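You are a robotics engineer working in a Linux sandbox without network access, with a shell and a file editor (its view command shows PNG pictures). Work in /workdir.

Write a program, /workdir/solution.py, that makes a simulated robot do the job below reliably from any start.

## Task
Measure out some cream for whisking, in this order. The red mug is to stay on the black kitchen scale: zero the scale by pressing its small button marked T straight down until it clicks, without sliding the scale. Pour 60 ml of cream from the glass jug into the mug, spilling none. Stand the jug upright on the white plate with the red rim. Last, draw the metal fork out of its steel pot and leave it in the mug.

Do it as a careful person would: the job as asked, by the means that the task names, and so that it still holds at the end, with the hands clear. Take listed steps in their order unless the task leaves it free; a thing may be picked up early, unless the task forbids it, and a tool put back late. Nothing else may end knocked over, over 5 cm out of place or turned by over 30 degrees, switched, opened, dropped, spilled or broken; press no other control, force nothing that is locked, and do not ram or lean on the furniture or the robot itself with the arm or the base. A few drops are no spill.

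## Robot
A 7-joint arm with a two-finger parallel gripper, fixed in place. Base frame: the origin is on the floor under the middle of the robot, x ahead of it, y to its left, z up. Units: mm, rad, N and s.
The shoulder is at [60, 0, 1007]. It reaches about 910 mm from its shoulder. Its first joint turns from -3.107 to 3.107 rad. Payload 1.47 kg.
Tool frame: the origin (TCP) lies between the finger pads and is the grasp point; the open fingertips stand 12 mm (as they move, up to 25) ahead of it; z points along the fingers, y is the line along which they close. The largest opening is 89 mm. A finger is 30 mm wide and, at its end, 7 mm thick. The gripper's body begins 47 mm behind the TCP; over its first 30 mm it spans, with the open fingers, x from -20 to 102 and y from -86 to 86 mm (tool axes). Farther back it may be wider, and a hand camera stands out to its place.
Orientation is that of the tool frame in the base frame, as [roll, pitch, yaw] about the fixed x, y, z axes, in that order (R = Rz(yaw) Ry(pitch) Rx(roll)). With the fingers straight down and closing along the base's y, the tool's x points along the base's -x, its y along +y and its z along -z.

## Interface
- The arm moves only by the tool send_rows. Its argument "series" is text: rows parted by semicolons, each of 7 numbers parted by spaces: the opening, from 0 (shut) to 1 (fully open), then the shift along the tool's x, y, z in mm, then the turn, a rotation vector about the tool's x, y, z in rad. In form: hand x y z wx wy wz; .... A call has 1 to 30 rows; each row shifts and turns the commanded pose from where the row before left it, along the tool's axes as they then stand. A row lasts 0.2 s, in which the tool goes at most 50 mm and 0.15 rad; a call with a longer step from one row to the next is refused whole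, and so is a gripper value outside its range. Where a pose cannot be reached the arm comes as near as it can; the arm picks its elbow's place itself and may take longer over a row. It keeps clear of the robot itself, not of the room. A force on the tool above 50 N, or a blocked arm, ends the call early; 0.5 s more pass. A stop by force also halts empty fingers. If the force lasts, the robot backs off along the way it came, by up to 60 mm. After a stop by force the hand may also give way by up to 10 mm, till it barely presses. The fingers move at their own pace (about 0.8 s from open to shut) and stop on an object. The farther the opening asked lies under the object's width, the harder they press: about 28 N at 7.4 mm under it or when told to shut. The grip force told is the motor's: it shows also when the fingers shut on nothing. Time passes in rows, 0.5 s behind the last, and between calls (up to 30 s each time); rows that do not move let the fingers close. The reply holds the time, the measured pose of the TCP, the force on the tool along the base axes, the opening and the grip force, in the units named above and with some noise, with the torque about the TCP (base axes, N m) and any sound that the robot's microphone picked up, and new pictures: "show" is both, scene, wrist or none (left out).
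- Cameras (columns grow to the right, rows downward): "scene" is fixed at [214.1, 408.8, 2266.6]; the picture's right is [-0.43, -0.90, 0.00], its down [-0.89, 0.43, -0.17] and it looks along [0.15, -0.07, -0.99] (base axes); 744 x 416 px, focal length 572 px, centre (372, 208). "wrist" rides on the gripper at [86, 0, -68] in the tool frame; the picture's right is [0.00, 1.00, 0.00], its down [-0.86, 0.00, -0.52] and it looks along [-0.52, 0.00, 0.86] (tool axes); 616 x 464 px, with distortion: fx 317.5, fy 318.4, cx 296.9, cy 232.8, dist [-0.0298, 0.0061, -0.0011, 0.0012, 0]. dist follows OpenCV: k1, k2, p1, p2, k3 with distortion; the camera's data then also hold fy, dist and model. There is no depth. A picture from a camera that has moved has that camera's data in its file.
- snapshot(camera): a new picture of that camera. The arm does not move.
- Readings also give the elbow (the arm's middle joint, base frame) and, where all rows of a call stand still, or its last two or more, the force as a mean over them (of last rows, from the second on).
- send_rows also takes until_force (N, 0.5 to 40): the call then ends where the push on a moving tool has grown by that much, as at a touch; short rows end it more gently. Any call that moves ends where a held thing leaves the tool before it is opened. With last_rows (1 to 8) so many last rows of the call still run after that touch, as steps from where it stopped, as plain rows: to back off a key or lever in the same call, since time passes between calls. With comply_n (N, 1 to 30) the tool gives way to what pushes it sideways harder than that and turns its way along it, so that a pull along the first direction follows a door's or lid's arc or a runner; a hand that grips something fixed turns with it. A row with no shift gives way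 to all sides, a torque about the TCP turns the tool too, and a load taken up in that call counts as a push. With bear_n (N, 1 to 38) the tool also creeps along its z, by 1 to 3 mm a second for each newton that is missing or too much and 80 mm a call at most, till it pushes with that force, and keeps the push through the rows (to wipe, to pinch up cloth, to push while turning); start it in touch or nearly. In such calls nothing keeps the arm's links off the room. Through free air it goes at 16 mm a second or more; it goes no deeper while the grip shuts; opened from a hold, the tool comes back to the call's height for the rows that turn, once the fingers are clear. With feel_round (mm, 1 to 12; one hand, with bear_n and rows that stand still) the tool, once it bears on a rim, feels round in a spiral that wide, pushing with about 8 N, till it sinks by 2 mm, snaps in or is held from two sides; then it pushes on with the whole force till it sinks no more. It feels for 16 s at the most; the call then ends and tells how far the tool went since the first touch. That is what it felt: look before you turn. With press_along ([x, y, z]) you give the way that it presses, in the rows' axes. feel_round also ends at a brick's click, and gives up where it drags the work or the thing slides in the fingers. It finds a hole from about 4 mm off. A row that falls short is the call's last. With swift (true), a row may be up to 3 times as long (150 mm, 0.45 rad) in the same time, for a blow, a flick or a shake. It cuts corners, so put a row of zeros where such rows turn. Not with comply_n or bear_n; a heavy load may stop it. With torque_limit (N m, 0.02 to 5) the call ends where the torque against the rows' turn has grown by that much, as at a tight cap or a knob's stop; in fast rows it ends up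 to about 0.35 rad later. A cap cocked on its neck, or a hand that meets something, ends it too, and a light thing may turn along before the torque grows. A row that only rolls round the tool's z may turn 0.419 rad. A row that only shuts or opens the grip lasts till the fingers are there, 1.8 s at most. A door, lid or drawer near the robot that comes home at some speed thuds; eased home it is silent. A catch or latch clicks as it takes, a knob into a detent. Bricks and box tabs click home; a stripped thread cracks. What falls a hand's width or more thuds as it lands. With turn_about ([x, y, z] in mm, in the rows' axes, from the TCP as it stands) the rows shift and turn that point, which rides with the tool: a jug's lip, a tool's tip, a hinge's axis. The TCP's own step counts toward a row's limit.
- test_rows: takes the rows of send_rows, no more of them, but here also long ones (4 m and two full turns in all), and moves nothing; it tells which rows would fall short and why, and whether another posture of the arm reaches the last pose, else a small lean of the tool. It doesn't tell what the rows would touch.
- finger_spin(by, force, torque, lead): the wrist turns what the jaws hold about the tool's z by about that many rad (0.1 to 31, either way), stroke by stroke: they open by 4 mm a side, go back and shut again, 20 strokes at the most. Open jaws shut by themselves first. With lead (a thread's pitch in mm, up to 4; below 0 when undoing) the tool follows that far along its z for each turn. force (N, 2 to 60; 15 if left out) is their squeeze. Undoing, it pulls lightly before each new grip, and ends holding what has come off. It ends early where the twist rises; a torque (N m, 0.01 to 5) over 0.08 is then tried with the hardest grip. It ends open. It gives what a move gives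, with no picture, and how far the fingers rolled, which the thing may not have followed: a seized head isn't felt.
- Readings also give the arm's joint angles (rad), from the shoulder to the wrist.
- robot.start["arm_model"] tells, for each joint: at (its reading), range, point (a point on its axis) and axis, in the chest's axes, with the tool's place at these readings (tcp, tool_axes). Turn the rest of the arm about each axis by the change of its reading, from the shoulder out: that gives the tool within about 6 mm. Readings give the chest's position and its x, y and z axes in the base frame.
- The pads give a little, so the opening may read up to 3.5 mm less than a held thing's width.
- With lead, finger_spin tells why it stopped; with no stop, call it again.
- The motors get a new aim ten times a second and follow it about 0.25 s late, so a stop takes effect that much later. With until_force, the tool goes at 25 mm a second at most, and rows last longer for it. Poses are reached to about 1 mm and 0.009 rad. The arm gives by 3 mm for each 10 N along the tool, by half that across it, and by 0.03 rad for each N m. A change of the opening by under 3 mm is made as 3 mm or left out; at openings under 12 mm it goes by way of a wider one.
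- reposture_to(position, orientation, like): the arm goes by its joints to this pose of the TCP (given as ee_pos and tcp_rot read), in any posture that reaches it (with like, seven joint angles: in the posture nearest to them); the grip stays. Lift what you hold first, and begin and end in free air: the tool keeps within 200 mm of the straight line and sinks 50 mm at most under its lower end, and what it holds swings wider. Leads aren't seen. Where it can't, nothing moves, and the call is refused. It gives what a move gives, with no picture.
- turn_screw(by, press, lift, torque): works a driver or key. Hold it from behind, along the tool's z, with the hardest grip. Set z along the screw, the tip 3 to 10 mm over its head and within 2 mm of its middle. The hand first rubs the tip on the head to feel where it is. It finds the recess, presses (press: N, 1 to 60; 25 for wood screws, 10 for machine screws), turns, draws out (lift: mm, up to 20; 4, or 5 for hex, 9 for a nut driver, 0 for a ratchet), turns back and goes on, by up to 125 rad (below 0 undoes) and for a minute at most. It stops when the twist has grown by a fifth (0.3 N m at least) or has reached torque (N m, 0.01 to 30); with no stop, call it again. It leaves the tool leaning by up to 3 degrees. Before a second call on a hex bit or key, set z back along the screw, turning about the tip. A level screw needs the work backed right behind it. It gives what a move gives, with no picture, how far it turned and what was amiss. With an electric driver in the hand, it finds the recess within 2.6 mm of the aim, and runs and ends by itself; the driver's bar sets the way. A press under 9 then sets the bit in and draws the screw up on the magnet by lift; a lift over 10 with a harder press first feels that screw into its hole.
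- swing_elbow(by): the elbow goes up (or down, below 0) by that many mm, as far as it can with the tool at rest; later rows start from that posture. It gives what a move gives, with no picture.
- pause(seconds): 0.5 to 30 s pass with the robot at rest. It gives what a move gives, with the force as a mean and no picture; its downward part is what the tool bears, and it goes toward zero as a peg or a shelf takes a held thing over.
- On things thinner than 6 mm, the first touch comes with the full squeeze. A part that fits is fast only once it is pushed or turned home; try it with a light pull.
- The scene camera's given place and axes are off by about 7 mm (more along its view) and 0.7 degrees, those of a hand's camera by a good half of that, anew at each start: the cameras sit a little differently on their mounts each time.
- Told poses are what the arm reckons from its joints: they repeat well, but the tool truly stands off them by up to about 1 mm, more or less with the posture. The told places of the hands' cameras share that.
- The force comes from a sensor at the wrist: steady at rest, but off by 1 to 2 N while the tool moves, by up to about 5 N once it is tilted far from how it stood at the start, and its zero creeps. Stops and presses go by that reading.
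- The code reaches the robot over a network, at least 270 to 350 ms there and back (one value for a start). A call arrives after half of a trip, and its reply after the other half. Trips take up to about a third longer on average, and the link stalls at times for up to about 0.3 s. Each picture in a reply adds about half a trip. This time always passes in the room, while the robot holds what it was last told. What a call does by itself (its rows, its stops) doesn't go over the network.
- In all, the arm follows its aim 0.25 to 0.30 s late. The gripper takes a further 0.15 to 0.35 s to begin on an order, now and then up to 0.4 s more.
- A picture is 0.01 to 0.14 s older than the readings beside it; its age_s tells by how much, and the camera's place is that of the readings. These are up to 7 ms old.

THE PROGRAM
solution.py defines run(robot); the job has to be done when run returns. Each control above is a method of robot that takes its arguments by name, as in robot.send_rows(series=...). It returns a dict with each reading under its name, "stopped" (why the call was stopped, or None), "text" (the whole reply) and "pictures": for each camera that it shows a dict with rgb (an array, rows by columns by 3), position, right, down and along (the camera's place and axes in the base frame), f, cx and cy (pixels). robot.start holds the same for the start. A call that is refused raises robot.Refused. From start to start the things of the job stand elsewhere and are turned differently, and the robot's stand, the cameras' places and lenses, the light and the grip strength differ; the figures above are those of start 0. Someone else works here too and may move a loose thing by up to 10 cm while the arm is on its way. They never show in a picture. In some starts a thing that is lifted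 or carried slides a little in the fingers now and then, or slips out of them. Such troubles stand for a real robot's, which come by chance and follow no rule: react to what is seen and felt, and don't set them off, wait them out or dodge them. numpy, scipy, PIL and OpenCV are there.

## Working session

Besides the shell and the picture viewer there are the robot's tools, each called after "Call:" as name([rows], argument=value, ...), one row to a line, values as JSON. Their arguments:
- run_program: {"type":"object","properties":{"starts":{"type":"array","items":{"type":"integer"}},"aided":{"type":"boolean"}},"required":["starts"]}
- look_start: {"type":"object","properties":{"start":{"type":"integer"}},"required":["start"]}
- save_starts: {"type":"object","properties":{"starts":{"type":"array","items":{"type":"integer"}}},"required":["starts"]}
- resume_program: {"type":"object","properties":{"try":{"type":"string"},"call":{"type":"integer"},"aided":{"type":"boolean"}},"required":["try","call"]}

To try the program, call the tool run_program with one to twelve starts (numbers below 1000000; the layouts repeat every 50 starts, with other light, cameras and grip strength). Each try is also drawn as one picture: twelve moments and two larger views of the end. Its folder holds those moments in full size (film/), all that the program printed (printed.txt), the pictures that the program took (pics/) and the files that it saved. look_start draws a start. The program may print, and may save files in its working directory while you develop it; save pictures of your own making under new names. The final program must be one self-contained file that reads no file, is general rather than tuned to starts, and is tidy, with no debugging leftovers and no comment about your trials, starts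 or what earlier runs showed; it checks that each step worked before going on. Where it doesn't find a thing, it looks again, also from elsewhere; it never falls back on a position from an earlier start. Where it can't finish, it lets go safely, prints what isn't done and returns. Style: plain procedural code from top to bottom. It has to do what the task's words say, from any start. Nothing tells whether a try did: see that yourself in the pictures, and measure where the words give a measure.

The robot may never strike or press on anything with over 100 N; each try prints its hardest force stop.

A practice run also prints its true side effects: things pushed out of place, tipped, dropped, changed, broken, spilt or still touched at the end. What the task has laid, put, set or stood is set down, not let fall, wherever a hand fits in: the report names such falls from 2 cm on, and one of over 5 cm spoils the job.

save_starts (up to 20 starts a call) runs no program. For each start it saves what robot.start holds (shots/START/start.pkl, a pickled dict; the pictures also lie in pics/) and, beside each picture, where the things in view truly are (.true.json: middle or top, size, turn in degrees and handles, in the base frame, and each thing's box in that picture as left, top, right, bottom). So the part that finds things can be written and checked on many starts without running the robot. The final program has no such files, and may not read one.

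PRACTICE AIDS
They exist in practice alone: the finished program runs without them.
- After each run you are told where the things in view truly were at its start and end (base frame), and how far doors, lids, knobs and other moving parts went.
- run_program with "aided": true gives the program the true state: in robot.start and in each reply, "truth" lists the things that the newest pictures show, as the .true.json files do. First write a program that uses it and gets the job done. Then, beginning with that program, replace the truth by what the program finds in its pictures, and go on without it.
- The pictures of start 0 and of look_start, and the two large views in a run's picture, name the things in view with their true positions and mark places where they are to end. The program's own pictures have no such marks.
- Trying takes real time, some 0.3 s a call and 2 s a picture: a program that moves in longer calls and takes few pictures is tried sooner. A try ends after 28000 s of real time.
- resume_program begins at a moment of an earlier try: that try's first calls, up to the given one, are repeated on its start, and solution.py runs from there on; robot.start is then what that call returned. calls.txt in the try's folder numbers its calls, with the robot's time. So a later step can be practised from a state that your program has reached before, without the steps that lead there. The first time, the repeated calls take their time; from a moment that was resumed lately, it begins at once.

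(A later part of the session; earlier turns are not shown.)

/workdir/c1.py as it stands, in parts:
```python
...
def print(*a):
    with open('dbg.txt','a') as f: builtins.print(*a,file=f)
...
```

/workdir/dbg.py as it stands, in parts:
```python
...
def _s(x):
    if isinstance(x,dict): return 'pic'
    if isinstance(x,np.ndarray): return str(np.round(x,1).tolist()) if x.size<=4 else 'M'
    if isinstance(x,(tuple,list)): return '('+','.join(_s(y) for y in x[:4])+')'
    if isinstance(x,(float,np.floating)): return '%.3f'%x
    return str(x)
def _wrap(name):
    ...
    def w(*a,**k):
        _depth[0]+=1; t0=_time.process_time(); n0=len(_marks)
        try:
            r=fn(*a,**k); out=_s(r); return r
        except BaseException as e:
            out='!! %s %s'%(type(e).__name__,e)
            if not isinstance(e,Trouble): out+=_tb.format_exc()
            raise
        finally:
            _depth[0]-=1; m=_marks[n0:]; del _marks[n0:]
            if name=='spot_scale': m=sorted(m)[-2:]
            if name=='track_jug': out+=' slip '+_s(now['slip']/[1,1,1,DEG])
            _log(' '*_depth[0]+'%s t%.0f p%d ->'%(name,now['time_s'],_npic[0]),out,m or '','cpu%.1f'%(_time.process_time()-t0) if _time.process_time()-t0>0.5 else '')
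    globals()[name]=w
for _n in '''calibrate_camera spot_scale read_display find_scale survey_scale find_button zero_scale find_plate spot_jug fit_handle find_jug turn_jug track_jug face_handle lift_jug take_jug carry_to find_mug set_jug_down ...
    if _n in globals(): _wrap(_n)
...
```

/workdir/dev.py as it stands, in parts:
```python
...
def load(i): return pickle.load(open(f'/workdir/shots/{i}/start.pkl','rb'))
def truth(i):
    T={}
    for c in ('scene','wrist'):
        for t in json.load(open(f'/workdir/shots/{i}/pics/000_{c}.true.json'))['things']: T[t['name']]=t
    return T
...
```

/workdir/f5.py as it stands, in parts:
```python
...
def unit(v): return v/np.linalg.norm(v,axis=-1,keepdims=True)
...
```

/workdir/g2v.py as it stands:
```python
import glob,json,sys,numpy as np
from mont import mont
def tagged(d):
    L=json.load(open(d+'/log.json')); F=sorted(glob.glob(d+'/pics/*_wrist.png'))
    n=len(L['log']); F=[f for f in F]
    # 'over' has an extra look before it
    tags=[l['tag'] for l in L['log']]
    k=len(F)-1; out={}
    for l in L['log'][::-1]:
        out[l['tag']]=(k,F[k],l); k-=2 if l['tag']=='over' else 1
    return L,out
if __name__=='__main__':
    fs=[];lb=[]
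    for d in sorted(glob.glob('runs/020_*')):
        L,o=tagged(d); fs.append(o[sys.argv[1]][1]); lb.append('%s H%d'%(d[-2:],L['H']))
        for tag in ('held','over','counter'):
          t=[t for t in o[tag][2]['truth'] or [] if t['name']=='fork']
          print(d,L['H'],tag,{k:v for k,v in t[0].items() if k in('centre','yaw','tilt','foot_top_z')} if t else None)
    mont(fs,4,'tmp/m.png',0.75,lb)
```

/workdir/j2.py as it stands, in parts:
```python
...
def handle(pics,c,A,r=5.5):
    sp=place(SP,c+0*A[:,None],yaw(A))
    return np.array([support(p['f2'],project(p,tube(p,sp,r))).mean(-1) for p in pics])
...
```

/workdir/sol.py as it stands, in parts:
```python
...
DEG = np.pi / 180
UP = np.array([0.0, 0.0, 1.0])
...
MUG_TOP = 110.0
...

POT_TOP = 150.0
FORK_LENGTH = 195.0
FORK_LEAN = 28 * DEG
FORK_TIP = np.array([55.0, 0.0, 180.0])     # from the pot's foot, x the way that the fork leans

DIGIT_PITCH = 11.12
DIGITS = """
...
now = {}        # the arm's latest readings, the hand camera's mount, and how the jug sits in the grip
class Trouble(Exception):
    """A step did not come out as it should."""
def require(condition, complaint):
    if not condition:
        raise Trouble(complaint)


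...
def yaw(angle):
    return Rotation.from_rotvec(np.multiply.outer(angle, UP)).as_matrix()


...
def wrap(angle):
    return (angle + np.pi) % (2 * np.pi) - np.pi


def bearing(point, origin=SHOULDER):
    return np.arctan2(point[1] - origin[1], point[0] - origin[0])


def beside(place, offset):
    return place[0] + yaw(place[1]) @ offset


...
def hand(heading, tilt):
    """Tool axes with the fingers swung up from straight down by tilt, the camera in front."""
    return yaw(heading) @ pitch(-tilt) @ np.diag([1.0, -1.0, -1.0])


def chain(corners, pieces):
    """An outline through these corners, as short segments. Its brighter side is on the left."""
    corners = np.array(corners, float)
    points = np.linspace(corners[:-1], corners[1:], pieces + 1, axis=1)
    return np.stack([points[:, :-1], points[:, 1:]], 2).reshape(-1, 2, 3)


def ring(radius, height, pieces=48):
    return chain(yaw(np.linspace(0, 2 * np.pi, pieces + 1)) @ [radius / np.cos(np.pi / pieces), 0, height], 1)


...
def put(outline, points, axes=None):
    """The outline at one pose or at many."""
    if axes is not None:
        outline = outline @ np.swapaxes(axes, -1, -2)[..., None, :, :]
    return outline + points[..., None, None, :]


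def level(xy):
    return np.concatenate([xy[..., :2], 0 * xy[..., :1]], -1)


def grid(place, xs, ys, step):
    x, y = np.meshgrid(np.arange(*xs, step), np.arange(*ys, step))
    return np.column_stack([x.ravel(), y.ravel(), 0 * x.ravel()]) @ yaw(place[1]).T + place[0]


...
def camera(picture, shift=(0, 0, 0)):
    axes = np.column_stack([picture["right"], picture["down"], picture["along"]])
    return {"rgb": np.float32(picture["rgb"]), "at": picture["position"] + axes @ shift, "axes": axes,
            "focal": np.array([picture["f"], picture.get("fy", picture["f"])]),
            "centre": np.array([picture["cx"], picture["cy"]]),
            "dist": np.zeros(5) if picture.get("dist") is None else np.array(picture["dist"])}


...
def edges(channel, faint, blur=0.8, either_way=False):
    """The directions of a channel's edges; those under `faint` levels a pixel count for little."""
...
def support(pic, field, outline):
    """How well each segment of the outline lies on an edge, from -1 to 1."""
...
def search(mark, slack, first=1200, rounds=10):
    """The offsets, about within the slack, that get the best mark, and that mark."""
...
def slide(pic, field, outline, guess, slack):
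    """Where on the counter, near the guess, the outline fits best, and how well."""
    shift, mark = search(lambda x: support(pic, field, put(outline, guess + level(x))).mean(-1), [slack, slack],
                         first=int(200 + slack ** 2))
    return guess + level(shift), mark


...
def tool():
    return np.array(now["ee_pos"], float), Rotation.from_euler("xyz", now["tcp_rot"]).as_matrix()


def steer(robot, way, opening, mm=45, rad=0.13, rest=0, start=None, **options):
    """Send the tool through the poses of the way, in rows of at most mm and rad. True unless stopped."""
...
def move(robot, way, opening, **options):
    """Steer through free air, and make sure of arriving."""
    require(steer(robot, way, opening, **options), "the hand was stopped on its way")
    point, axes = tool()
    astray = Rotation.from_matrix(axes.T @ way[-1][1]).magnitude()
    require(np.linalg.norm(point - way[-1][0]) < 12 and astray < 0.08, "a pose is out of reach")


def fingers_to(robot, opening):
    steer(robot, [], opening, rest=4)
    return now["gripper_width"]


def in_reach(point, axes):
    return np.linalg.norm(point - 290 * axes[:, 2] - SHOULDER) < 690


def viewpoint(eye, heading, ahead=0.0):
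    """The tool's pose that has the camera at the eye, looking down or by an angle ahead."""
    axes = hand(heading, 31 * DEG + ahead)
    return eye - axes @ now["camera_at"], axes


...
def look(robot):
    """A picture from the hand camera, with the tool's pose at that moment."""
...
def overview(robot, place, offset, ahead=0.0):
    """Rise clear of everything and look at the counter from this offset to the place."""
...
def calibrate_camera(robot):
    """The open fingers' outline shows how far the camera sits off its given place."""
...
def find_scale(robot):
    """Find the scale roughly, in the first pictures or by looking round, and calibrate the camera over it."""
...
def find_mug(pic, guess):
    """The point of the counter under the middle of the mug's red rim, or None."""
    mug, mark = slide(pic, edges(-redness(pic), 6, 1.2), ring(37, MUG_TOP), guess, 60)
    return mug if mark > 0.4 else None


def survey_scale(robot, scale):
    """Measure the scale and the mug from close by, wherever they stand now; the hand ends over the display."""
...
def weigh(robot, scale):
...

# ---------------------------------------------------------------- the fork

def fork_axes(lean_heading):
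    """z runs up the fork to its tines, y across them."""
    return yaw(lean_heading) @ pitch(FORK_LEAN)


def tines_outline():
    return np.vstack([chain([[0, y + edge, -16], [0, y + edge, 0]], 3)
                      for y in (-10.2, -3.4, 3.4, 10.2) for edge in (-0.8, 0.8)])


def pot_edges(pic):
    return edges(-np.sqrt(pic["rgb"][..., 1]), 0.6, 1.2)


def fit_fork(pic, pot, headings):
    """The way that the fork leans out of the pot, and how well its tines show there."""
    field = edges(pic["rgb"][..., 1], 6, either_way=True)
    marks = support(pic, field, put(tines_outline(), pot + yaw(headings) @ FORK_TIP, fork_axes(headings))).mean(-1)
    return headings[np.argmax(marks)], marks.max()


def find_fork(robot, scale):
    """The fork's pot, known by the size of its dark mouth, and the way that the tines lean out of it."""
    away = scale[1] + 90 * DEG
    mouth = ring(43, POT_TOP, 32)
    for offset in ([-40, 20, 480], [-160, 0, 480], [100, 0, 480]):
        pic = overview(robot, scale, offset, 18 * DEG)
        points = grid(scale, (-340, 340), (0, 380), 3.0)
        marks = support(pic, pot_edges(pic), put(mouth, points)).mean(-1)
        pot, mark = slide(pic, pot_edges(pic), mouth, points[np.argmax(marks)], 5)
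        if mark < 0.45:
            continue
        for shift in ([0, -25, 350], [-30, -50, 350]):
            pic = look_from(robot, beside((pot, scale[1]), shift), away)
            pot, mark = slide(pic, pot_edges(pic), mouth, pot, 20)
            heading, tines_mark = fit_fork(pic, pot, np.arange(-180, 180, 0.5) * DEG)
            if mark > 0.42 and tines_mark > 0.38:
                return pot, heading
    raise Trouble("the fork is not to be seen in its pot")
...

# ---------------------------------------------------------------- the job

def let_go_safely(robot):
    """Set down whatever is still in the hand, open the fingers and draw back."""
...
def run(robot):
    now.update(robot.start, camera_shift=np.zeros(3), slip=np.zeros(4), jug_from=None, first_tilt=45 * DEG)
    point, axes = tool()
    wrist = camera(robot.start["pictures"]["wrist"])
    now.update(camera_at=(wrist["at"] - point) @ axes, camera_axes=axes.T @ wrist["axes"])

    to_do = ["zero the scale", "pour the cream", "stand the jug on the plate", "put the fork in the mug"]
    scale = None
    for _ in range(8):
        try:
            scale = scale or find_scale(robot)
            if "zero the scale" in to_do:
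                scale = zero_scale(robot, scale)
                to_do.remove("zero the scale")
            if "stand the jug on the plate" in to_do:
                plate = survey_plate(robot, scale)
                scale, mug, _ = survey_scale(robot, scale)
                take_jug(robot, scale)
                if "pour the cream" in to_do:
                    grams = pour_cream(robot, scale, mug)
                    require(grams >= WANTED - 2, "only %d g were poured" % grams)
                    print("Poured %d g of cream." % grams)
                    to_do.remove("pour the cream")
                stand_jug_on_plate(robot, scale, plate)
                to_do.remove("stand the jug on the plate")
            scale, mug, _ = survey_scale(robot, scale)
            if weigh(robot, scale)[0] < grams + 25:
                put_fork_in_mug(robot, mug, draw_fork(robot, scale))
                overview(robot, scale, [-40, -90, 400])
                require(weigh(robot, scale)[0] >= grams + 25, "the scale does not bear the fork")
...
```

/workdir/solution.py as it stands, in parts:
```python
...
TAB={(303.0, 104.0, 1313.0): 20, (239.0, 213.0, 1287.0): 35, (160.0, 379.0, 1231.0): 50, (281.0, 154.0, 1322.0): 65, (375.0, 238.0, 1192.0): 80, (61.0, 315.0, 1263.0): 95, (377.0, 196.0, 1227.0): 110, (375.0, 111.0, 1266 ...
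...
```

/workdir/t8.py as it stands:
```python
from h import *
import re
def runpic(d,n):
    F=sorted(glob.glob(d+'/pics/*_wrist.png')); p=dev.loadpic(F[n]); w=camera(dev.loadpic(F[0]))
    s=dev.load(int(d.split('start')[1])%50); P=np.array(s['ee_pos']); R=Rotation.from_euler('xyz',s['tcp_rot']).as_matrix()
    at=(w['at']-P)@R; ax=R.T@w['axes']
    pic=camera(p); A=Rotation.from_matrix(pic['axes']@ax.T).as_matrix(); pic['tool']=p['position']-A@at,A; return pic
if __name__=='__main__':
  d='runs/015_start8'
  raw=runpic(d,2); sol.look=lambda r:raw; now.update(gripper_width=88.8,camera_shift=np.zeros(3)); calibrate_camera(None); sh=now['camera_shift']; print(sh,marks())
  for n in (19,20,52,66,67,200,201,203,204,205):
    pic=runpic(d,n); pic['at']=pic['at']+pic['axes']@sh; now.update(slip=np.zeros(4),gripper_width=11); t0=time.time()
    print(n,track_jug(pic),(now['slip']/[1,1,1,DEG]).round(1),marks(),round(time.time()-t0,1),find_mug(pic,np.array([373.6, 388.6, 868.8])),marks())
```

View /workdir/tmp/m.png

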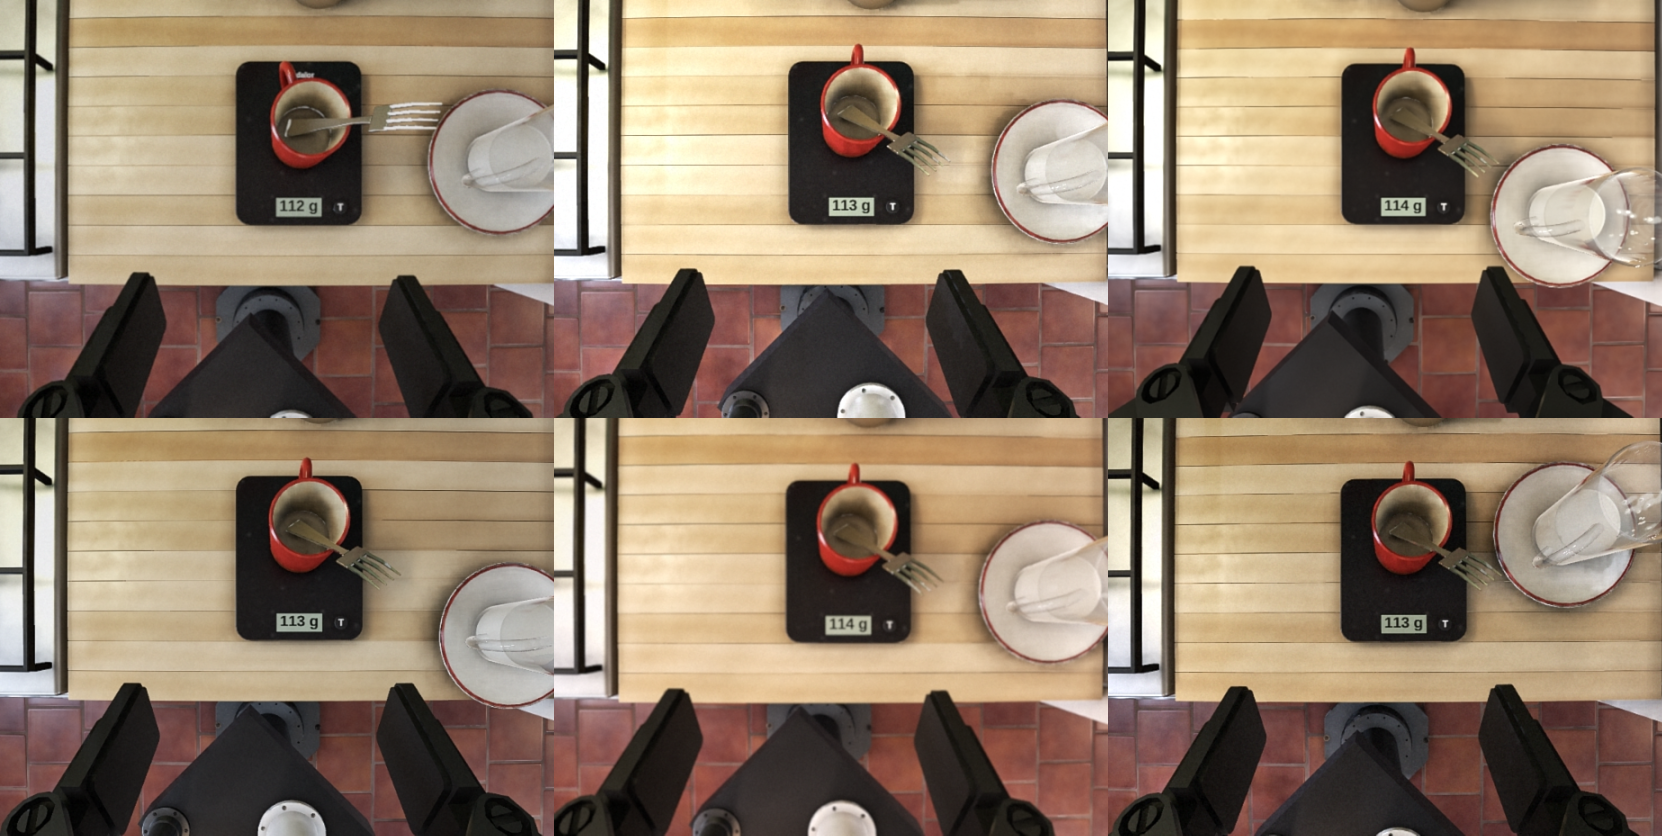

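```bash
cd /workdir && python - <<'E'
s=open('sol.py').read()
a=s.index('# ---------------------------------------------------------------- the fork')
b=s.index('# ---------------------------------------------------------------- the job')
new='''# ---------------------------------------------------------------- the fork

def fork_outline():
    """z runs from the tips of the tines, which bend toward -x, to the end of the handle."""
    half = np.vstack([chain([[-4, y + 0.6 * side, 1], [0, y + 1.1 * side, 20], [0, y + 1.3 * side, 38]], 2)
                      for y in (3.3, 9.8) for side in (-1, 1)]
                     + [chain([[0, 0, 39], [0, 12, 39], [0, 12, 57], [0, 4, 57], [0, 3.1, 78]], 2),
                        chain([[0, 3.1, 78], [0, 10.5, 185]], 8),
                        chain([[0, 10.5, 185], [0, 5.5, FORK_LENGTH], [0, 0, FORK_LENGTH]], 1)])
    return np.vstack([half, half * [1, -1, 1]])


def fork_edges(pic):
    return edges(np.sqrt(pic["rgb"][..., 1]), 0.2, either_way=True)


def leaning(stance, vessel):
    """The pose, from the vessel's foot, of a fork that leans flat against its rim.

    A stance holds the heading of the touch, the lean outward and sideways, the side to which the tines
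    bend, and small allowances outward and upward."""
    bore, floor, top = vessel
    _, outward, sideways, bend, wider, higher = np.split(stance, 6, -1)
    out, along, _ = np.moveaxis(yaw(stance[..., 0]), -1, 0)
    up = unit(out * np.tan(outward) + along * np.tan(sideways) + UP)
    inside = np.minimum((top - floor) / up[..., 2:], 2 * bore / np.hypot(up[..., :1], up[..., 1:2]))
    face = unit(np.cross(up, along))
    tip = out * (bore + wider) + UP * (top + higher) + up * (FORK_LENGTH - inside)
    return tip, np.stack([face * np.sign(bend), np.cross(face, up), -up], -1)


def fit_fork(views, vessel, stance=None):
    """The fork's stance in a vessel, and how well it shows; a view is a picture and the vessel's foot in it."""
    outline, fields = fork_outline(), [fork_edges(pic) for pic, _ in views]

    def mark(stances):
        tip, axes = leaning(stances, vessel)
        fork, marks = put(outline, tip, axes), 0
        points = fork[..., 0, :]
        for (pic, foot), field in zip(views, fields):
            eye = pic["at"] - foot
            below = np.clip((vessel[2] - points[..., 2:]) / (eye[2] - points[..., 2:]), 0, 1)
            through_mouth = np.linalg.norm(level(points + below * (eye - points)), axis=-1) < vessel[0] + 2
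            face_on = np.minimum(abs((unit(eye - tip) * axes[..., 0]).sum(-1)) / 0.4, 1)
            marks += face_on * (support(pic, field, fork + foot) * (through_mouth | (below[..., 0] == 0))).mean(-1)
        return marks / len(views)

    if stance is None:
        middle = np.array([0, 28 * DEG, 0, 0.01, 0, 0])
        stance = middle + search(lambda x: mark(middle + x), [np.pi, 30 * DEG, 12 * DEG, 1, 1, 1], 20000)[0]
    change, best = search(lambda x: mark(stance + x), [12 * DEG, 10 * DEG, 8 * DEG, 2, 2, 3], 4000, 14)
    return stance + change, best


def pot_edges(pic):
    return edges(-np.sqrt(pic["rgb"][..., 1]), 0.6, 1.2)


def view_pot(robot, pose, pot, slack):
    """A picture from this pose, and the foot of the pot as it shows there."""
    move(robot, [pose], 44, mm=35)
    pic = look(robot)
    pot, mark = slide(pic, pot_edges(pic), ring(43, POT_TOP, 32), pot, slack)
    require(mark > 0.4, "the fork's pot is not where it was")
    return pic, pot


def find_fork(robot, scale):
    """Views of the fork's pot, which is known by the size of its dark mouth, and the fork's stance in it."""
    mouth = ring(43, POT_TOP, 32)
    for offset in ([-40, 20, 480], [-160, 0, 480], [100, 0, 480]):
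        pic = overview(robot, scale, offset, 18 * DEG)
        points = grid(scale, (-340, 340), (0, 380), 3.0)
        marks = support(pic, pot_edges(pic), put(mouth, points)).mean(-1)
        pot, mark = slide(pic, pot_edges(pic), mouth, points[np.argmax(marks)], 5)
        if mark < 0.45:
            continue
        views = []
        for shift, pan, ahead in (([60, -130, 370], 110, 18), ([-110, -70, 330], 50, 22), ([0, -25, 360], 90, 0)):
            pose = viewpoint(beside((pot, scale[1]), shift), scale[1] + pan * DEG, ahead * DEG)
            views.append(view_pot(robot, pose, pot, 20))
        stance, mark = fit_fork(views, POT)
        require(mark > 0.19, "the fork is not in its pot")
        return views, stance
    raise Trouble("the fork's pot is not to be seen")


def fork_grip(pot, stance):
    """The heading and the tool's pose that take the fork's head just over the rim, by its edges if the arm can."""
    tip, axes = leaning(stance, POT)
    down = axes[:, 2]
    point = pot + tip + down * np.clip((POT_TOP + 29 - tip[2]) / down[2], 0, 22)
    askew = wrap(2 * (np.arctan2(axes[0, 1], -axes[1, 1]) - bearing(pot))) / 2
    heading = bearing(pot) + np.clip(askew, -40 * DEG, 40 * DEG)
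    in_line = np.arctan2(down @ yaw(heading)[:, 0], -down[2])
    for tilt in np.arange(max(in_line, 25 * DEG), 80 * DEG, 2 * DEG):
        _, y, z = hand(heading, tilt).T
        x = unit(np.cross(y - down * (y @ down), z))
        y = unit(y - down * (y @ down))
        if in_reach(point, np.column_stack([x, y, np.cross(x, y)])):
            return heading, (point, np.column_stack([x, y, np.cross(x, y)]))
    raise Trouble("the fork is out of reach")


def track_fork(pic):
    """See how the fork sits between the fingers; False if it does not show there."""
    require(now["gripper_width"] > 0.8, "the fork has left the grip")
    field, outline = fork_edges(pic), fork_outline()
    tip, axes = now["fork"]

    def poses(x):
        return tip + x[..., :3] + [0, 0, 5], Rotation.from_rotvec(x[..., 3:]).as_matrix() @ axes

    x, mark = search(lambda x: support(pic, field, put(put(outline, *poses(x)), *pic["tool"])).mean(-1),
                     [12, 3, 18, 3 * DEG, 25 * DEG, 6 * DEG], 10000, 14)
    if mark > 0.4:
        now["fork"] = poses(x)
    return mark > 0.4


def fork_swing():
    """How much steeper than the fingers the held fork hangs."""
    down = now["fork"][1][:, 2]
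    return np.arctan2(-down[0], down[2])


def fork_end(pose):
    tip, axes = now["fork"]
    return pose[0] + pose[1] @ (tip + FORK_LENGTH * axes[:, 2])


def fork_over(place, vessel, height, axes=None):
    """The tool's pose with the fork's end at this height, and what is under the rim in the vessel's middle.

    Unless the tool's axes are given, the fork leans toward the robot a little less than it would rest."""
    bore, floor, top = vessel
    tilt = min(np.arctan2(2 * bore - 16, top - floor) + fork_swing(), 80 * DEG)
    for axes in [hand(place[1], tilt + more * DEG) for more in range(0, 30, 2)] if axes is None else [axes]:
        down = axes @ now["fork"][1][:, 2]
        end = place[0] + height * UP + level(down) / -down[2] * max(top - height, 0) / 2
        point = end - fork_end((np.zeros(3), axes))
        if in_reach(point, axes):
            break
    return point, axes


def stand_fork(robot, place, vessel):
    """Lower the fork till its end meets the vessel's floor, let go and draw back; False if it meets the rim."""
    _, floor, top = vessel

    def height():
        return (fork_end(tool()) - place[0])[2]

    way = [fork_over(place, vessel, stage) for stage in (top - 20, 90, floor + 20) if stage < height() - 5]
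    steer(robot, way or [fork_over(place, vessel, floor + 20)], 0, mm=6, rad=0.06, until_force=6)
    if now["gripper_width"] > 0.8 and height() > top - 25:
        return False
    for _ in range(2):
        if now["gripper_width"] > 0.8 and height() > floor + 4:
            steer(robot, [fork_over(place, vessel, floor - 10)], 0, mm=1.5, until_force=3.5)
    fingers_to(robot, 45)
    point, axes = tool()
    steer(robot, [(point - 70 * axes[:, 2] + 20 * UP, axes)], 45, mm=15)
    return True


def draw_fork(robot, scale, choosy):
    """Take the fork by its head and draw it out of the pot; gives the hand's heading.

    A fork that is held awkwardly, or has slid while choosy, is stood back in the pot to be taken anew."""
    views, stance = find_fork(robot, scale)
    _, (point, axes) = fork_grip(views[-1][1], stance)
    views.append(view_pot(robot, (point - 55 * axes[:, 2], axes), views[-1][1], 10))
    stance, mark = fit_fork(views[-1:] * 2 + views[:-1], POT, stance)
    require(mark > 0.19, "the fork has moved")
    pot = views[-1][1]
    heading, (point, axes) = fork_grip(pot, stance)
    move(robot, [(point - 28 * axes[:, 2], axes)], 44, mm=15)
    move(robot, [(point, axes)], 44, mm=8, until_force=4)
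    require(0.8 < fingers_to(robot, 0) < 30, "the fingers missed the fork")
    tip, fork_axes = leaning(stance, POT)
    now["fork"] = (pot + tip - point) @ axes * [1, 0, 1], axes.T @ fork_axes
    place = pot, bearing(pot) + 25 * DEG
    height = (fork_end((point, axes)) - pot)[2]
    good = now["gripper_width"] > 20 and fork_swing() < 32 * DEG
    move(robot, [fork_over(place, POT, height + (28 if good else 12), axes)], 0, mm=10)
    if good:
        move(robot, [fork_over(place, POT, stage) for stage in (85, max(height + 28, 110)) if stage > height + 20],
             0, mm=12, rad=0.06)
        good = track_fork(look(robot)) and now["fork"][0][2] < 12 and fork_swing() < 32 * DEG or not choosy
    if not good:
        stand_fork(robot, place, POT)
        raise Trouble("the fork was badly held and is back in its pot")
    move(robot, [fork_over(place, POT, stage) for stage in (140, POT_TOP + 30)], 0, mm=14, rad=0.06)
    return place[1]


def put_fork_in_mug(robot, mug, heading):
    """Carry the fork over the mug, see where both now are, and stand the one in the other."""
    track_fork(look(robot))
    point, axes = tool()
    way = [(point + max(mug[2] + POT_TOP + 25 - fork_end((point, axes))[2], 0) * UP, axes)]
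    for _ in range(3):
        move(robot, way + [fork_over((mug, heading), MUG, POT_TOP + 20)], 0, mm=25, rad=0.08)
        pic, way = look(robot), []
        track_fork(pic)
        seen = find_mug(pic, mug)
        mug = mug if seen is None else seen
        move(robot, [fork_over((mug, heading), MUG, MUG_TOP + 20)], 0, mm=15, rad=0.08)
        if stand_fork(robot, (mug, heading), MUG):
            return
    raise Trouble("the fork does not go into the mug")


def fork_is_in_mug(robot, scale, grams):
    """Whether the scale bears the fork on top of the cream, and the fork is seen leaning in the mug."""
    scale, mug, pic = survey_scale(robot, scale)
    return weigh(robot, scale)[0] > grams + 25 and fit_fork([(pic, mug)], MUG)[1] > 0.4, mug


'''
s=s[:a]+new+s[b:]
s=s.replace('''POT_TOP = 150.0
FORK_LENGTH = 195.0
FORK_LEAN = 28 * DEG
FORK_TIP = np.array([55.0, 0.0, 180.0])     # from the pot's foot, x the way that the fork leans
''','''FORK_LENGTH = 195.0
POT_TOP = 150.0
POT = 40.0, 7.0, 152.0                      # a vessel, as the fork feels it: its bore's radius, floor and top
MUG = 35.0, 25.0, 112.0
''')
s=s.replace('''def bearing(point''','''def unit(vector):
    return vector / np.linalg.norm(vector, axis=-1, keepdims=True)


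def bearing(point''')
s=s.replace('''            scale, mug, _ = survey_scale(robot, scale)
            if weigh(robot, scale)[0] < grams + 25:
                put_fork_in_mug(robot, mug, draw_fork(robot, scale))
                overview(robot, scale, [-40, -90, 400])
                require(weigh(robot, scale)[0] >= grams + 25, "the scale does not bear the fork")
''','''            done, mug = fork_is_in_mug(robot, scale, grams)
            if not done:
                put_fork_in_mug(robot, mug, draw_fork(robot, scale, choosy=attempt < 5))
                require(fork_is_in_mug(robot, scale, grams)[0], "the fork is not in the mug")
''').replace("    for _ in range(8):\n        try:","    for attempt in range(10):\n        try:")
open('sol.py','w').write(s)
E
cat > f8.py <<'E'
from f3 import *
def job(n):
    d='runs/019_start%d'%n; N=len(glob.glob(d+'/pics/*_wrist.png')); T=dev.truth(n); g=np.array(T['kitchen scale']['centre']); g[2]=869.4
    txt=open(d+'/dbg.txt').read(); k=[int(x) for x in re.findall(r'^survey_scale t\d+ p(\d+)',txt,re.M)]
    raw=runpic(d,1 if 'calibrate' not in txt else int(re.findall(r'calibrate_camera t\d+ p(\d+)',txt)[0])); sol.look=lambda r:raw; now.update(gripper_width=88.8,camera_shift=np.zeros(3)); calibrate_camera(None); sh=now['camera_shift']
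    s=str(n)
    for j in (k[0],k[1],N-1):
        pic=runpic(d,j); pic['at']=pic['at']+pic['axes']@sh; mug=find_mug(pic,g)
        st,m=fit_fork([(pic,mug)],MUG); s+=' | %.2f'%m
    return s+str((st/[DEG,DEG,DEG,1,1,1]).round())
if __name__=='__main__':
    from multiprocessing import Pool
    print('\n'.join(Pool(2).map(job,(4,8,9,10,11,12,14,15,16,17,18))))
E
OMP_NUM_THREADS=1 python f8.py
```

```text
4 | 0.35 | 0.31 | 0.68[-54.  32.  -7.   3.  -4.  -3.]
8 | 0.22 | 0.18 | 0.55[-102.   35.   -2.    1.   -2.    1.]
9 | 0.21 | 0.21 | 0.51[-96.  33.  -6.   7.  -1.  -8.]
10 | 0.35 | 0.19 | 0.56[-98.  36.  -4.   2.  -1.  -5.]
11 | 0.19 | 0.33 | 0.50[-105.   38.    2.    0.    1.    5.]
12 | 0.20 | 0.19 | 0.49[-96.  39.  -4.   3.  -1.  -4.]
14 | 0.28 | 0.16 | 0.48[-100.   40.    1.    4.   -2.   -0.]
15 | 0.31 | 0.17 | 0.47[-145.   36.   -0.    0.   -1.   -5.]
16 | 0.19 | 0.17 | 0.47[-92.  32.  -8.   3.  -1. -11.]
17 | 0.22 | 0.20 | 0.48[-98.  36.  -3.   2.  -1.  -1.]
18 | 0.18 | 0.29 | 0.63[-98.  34.  -4.   2.  -1.  -3.]
```

```bash
cd /workdir && python - <<'E'
s=open('sol.py').read()
s=s.replace('''    way = [fork_over(place, vessel, stage) for stage in (top - 20, 90, floor + 20) if stage < height() - 5]
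    steer(robot, way or [fork_over(place, vessel, floor + 20)], 0, mm=6, rad=0.06, until_force=6)
''','''    require(now["gripper_width"] > 0.8, "the fork has left the grip")
    stages = np.clip(height(), floor + 20, 90), floor + 20
    steer(robot, [fork_over(place, vessel, stage) for stage in stages], 0, mm=6, rad=0.06, until_force=6)
''').replace('''    if not good:
        stand_fork''','''    if not good:
        fingers_to(robot, 0)
        stand_fork''').replace("MUG)[1] > 0.4","MUG)[1] > 0.36")
s=s.replace('''        _, y, z = hand(heading, tilt).T
        x = unit(np.cross(y - down * (y @ down), z))
        y = unit(y - down * (y @ down))
        if in_reach(point, np.column_stack([x, y, np.cross(x, y)])):
            return heading, (point, np.column_stack([x, y, np.cross(x, y)]))
''','''        _, y, z = hand(heading, tilt).T
        y = unit(y - down * (y @ down))
        x = unit(np.cross(y, z))
        axes = np.column_stack([x, y, np.cross(x, y)])
        if in_reach(point, axes):
            return point, axes
''').replace("The heading and the tool's pose that take the fork's head","The tool's pose that takes the fork's head")
s=s.replace("_, (point, axes) = fork_grip(","point, axes = fork_grip(").replace("heading, (point, axes) = fork_grip(","point, axes = fork_grip(")
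open('sol.py','w').write(s)
d=open('dbg.py').read()
d=d.replace("fit_fork find_fork draw_fork","fit_fork find_fork track_fork fork_grip stand_fork fork_is_in_mug draw_fork")
d=d.replace("            if name=='track_jug':","            if name=='track_fork': out+=' tip %s swing %.0f'%(_s(now['fork'][0]),fork_swing()/DEG)\n            if name=='fit_fork' and not out.startswith('!!'): out=str((r[0]/[DEG,DEG,DEG,1,1,1]).round().tolist())\n            if name=='fork_grip' and not out.startswith('!!'): out+=' tilt %.0f'%np.degrees(np.arccos(-r[1][2,2]))\n            if name=='track_jug':")
open('dbg.py','w').write(d)
import dev,numpy as np
def mk(starts,H):
    tab={tuple(float(round(v)) for v in dev.load(i)['ee_pos']):h for i,h in zip(starts,H)}
    return tab
open('g4.py','w').write('''
import sys,dev
starts=[int(a.split(':')[0]) for a in sys.argv[1:]]; H=[int(a.split(':')[1]) for a in sys.argv[1:]]
tab={tuple(float(round(v)) for v in dev.load(i)['ee_pos']):h for i,h in zip(starts,H)}
open('solution.py','w').write(open('sol.py').read()+'TAB=%r\\n'%tab+open('g4_drv.py').read()+open('dbg.py').read().replace('>400','>200'))
''')
open('g4_drv.py','w').write('''
_move=move; _fg=fork_grip; _arm={}
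def move(robot,way,opening,**k):
    H=_arm.get("H",0)
    if H>0 and opening==0 and "fork" in now:
        hs=[fork_end(w)[2]-869.4 for w in [tool()]+way]
        if hs[-1]>=H:
            j=next(i for i,h in enumerate(hs) if h>=H); a,b=([tool()]+way)[j-1:j+1]; f=(H-hs[j-1])/(hs[j]-hs[j-1])
            mid=a[0]+f*(b[0]-a[0]),a[1]@Rotation.from_rotvec(f*Rotation.from_matrix(a[1].T@b[1]).as_rotvec()).as_matrix()
            _move(robot,way[:j-1]+[mid],0,**k); fingers_to(robot,44); _arm["H"]=0
            raise Trouble("DROPPED at %d"%H)
    if H<0 and k.get("until_force")==4:
        way=[(way[0][0]+H*way[0][1][:,2],way[0][1])]; _arm["H"]=0
    _move(robot,way,opening,**k)
def run(robot):
    now.update(robot.start, camera_shift=np.zeros(3), slip=np.zeros(4), jug_from=None, first_tilt=45 * DEG)
    point, axes = tool()
    _arm["H"]=min(TAB.items(),key=lambda kv:np.linalg.norm(np.array(kv[0])-point))[1]
    wrist = camera(robot.start["pictures"]["wrist"])
    now.update(camera_at=(wrist["at"] - point) @ axes, camera_axes=axes.T @ wrist["axes"])
    scale=find_scale(robot)
    scale,mug,_=survey_scale(robot,scale)
    grams=weigh(robot,scale)[0]
    for attempt in range(5):
        try:
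            put_fork_in_mug(robot, mug, draw_fork(robot, scale, choosy=attempt < 3))
            require(fork_is_in_mug(robot, scale, grams)[0], "the fork is not in the mug")
            print("All done."); return
        except (Trouble, robot.Refused) as trouble:
            print(trouble)
            if "not in its pot" in str(trouble) and attempt>1: return
        let_go_safely(robot)
''')
E
python g4.py 20:50 21:65 22:72 23:78 24:85 25:100 26:110 27:125 28:58 29:92 30:-14 31:-18 && python -c "import solution"
```

```text
(no output)
```

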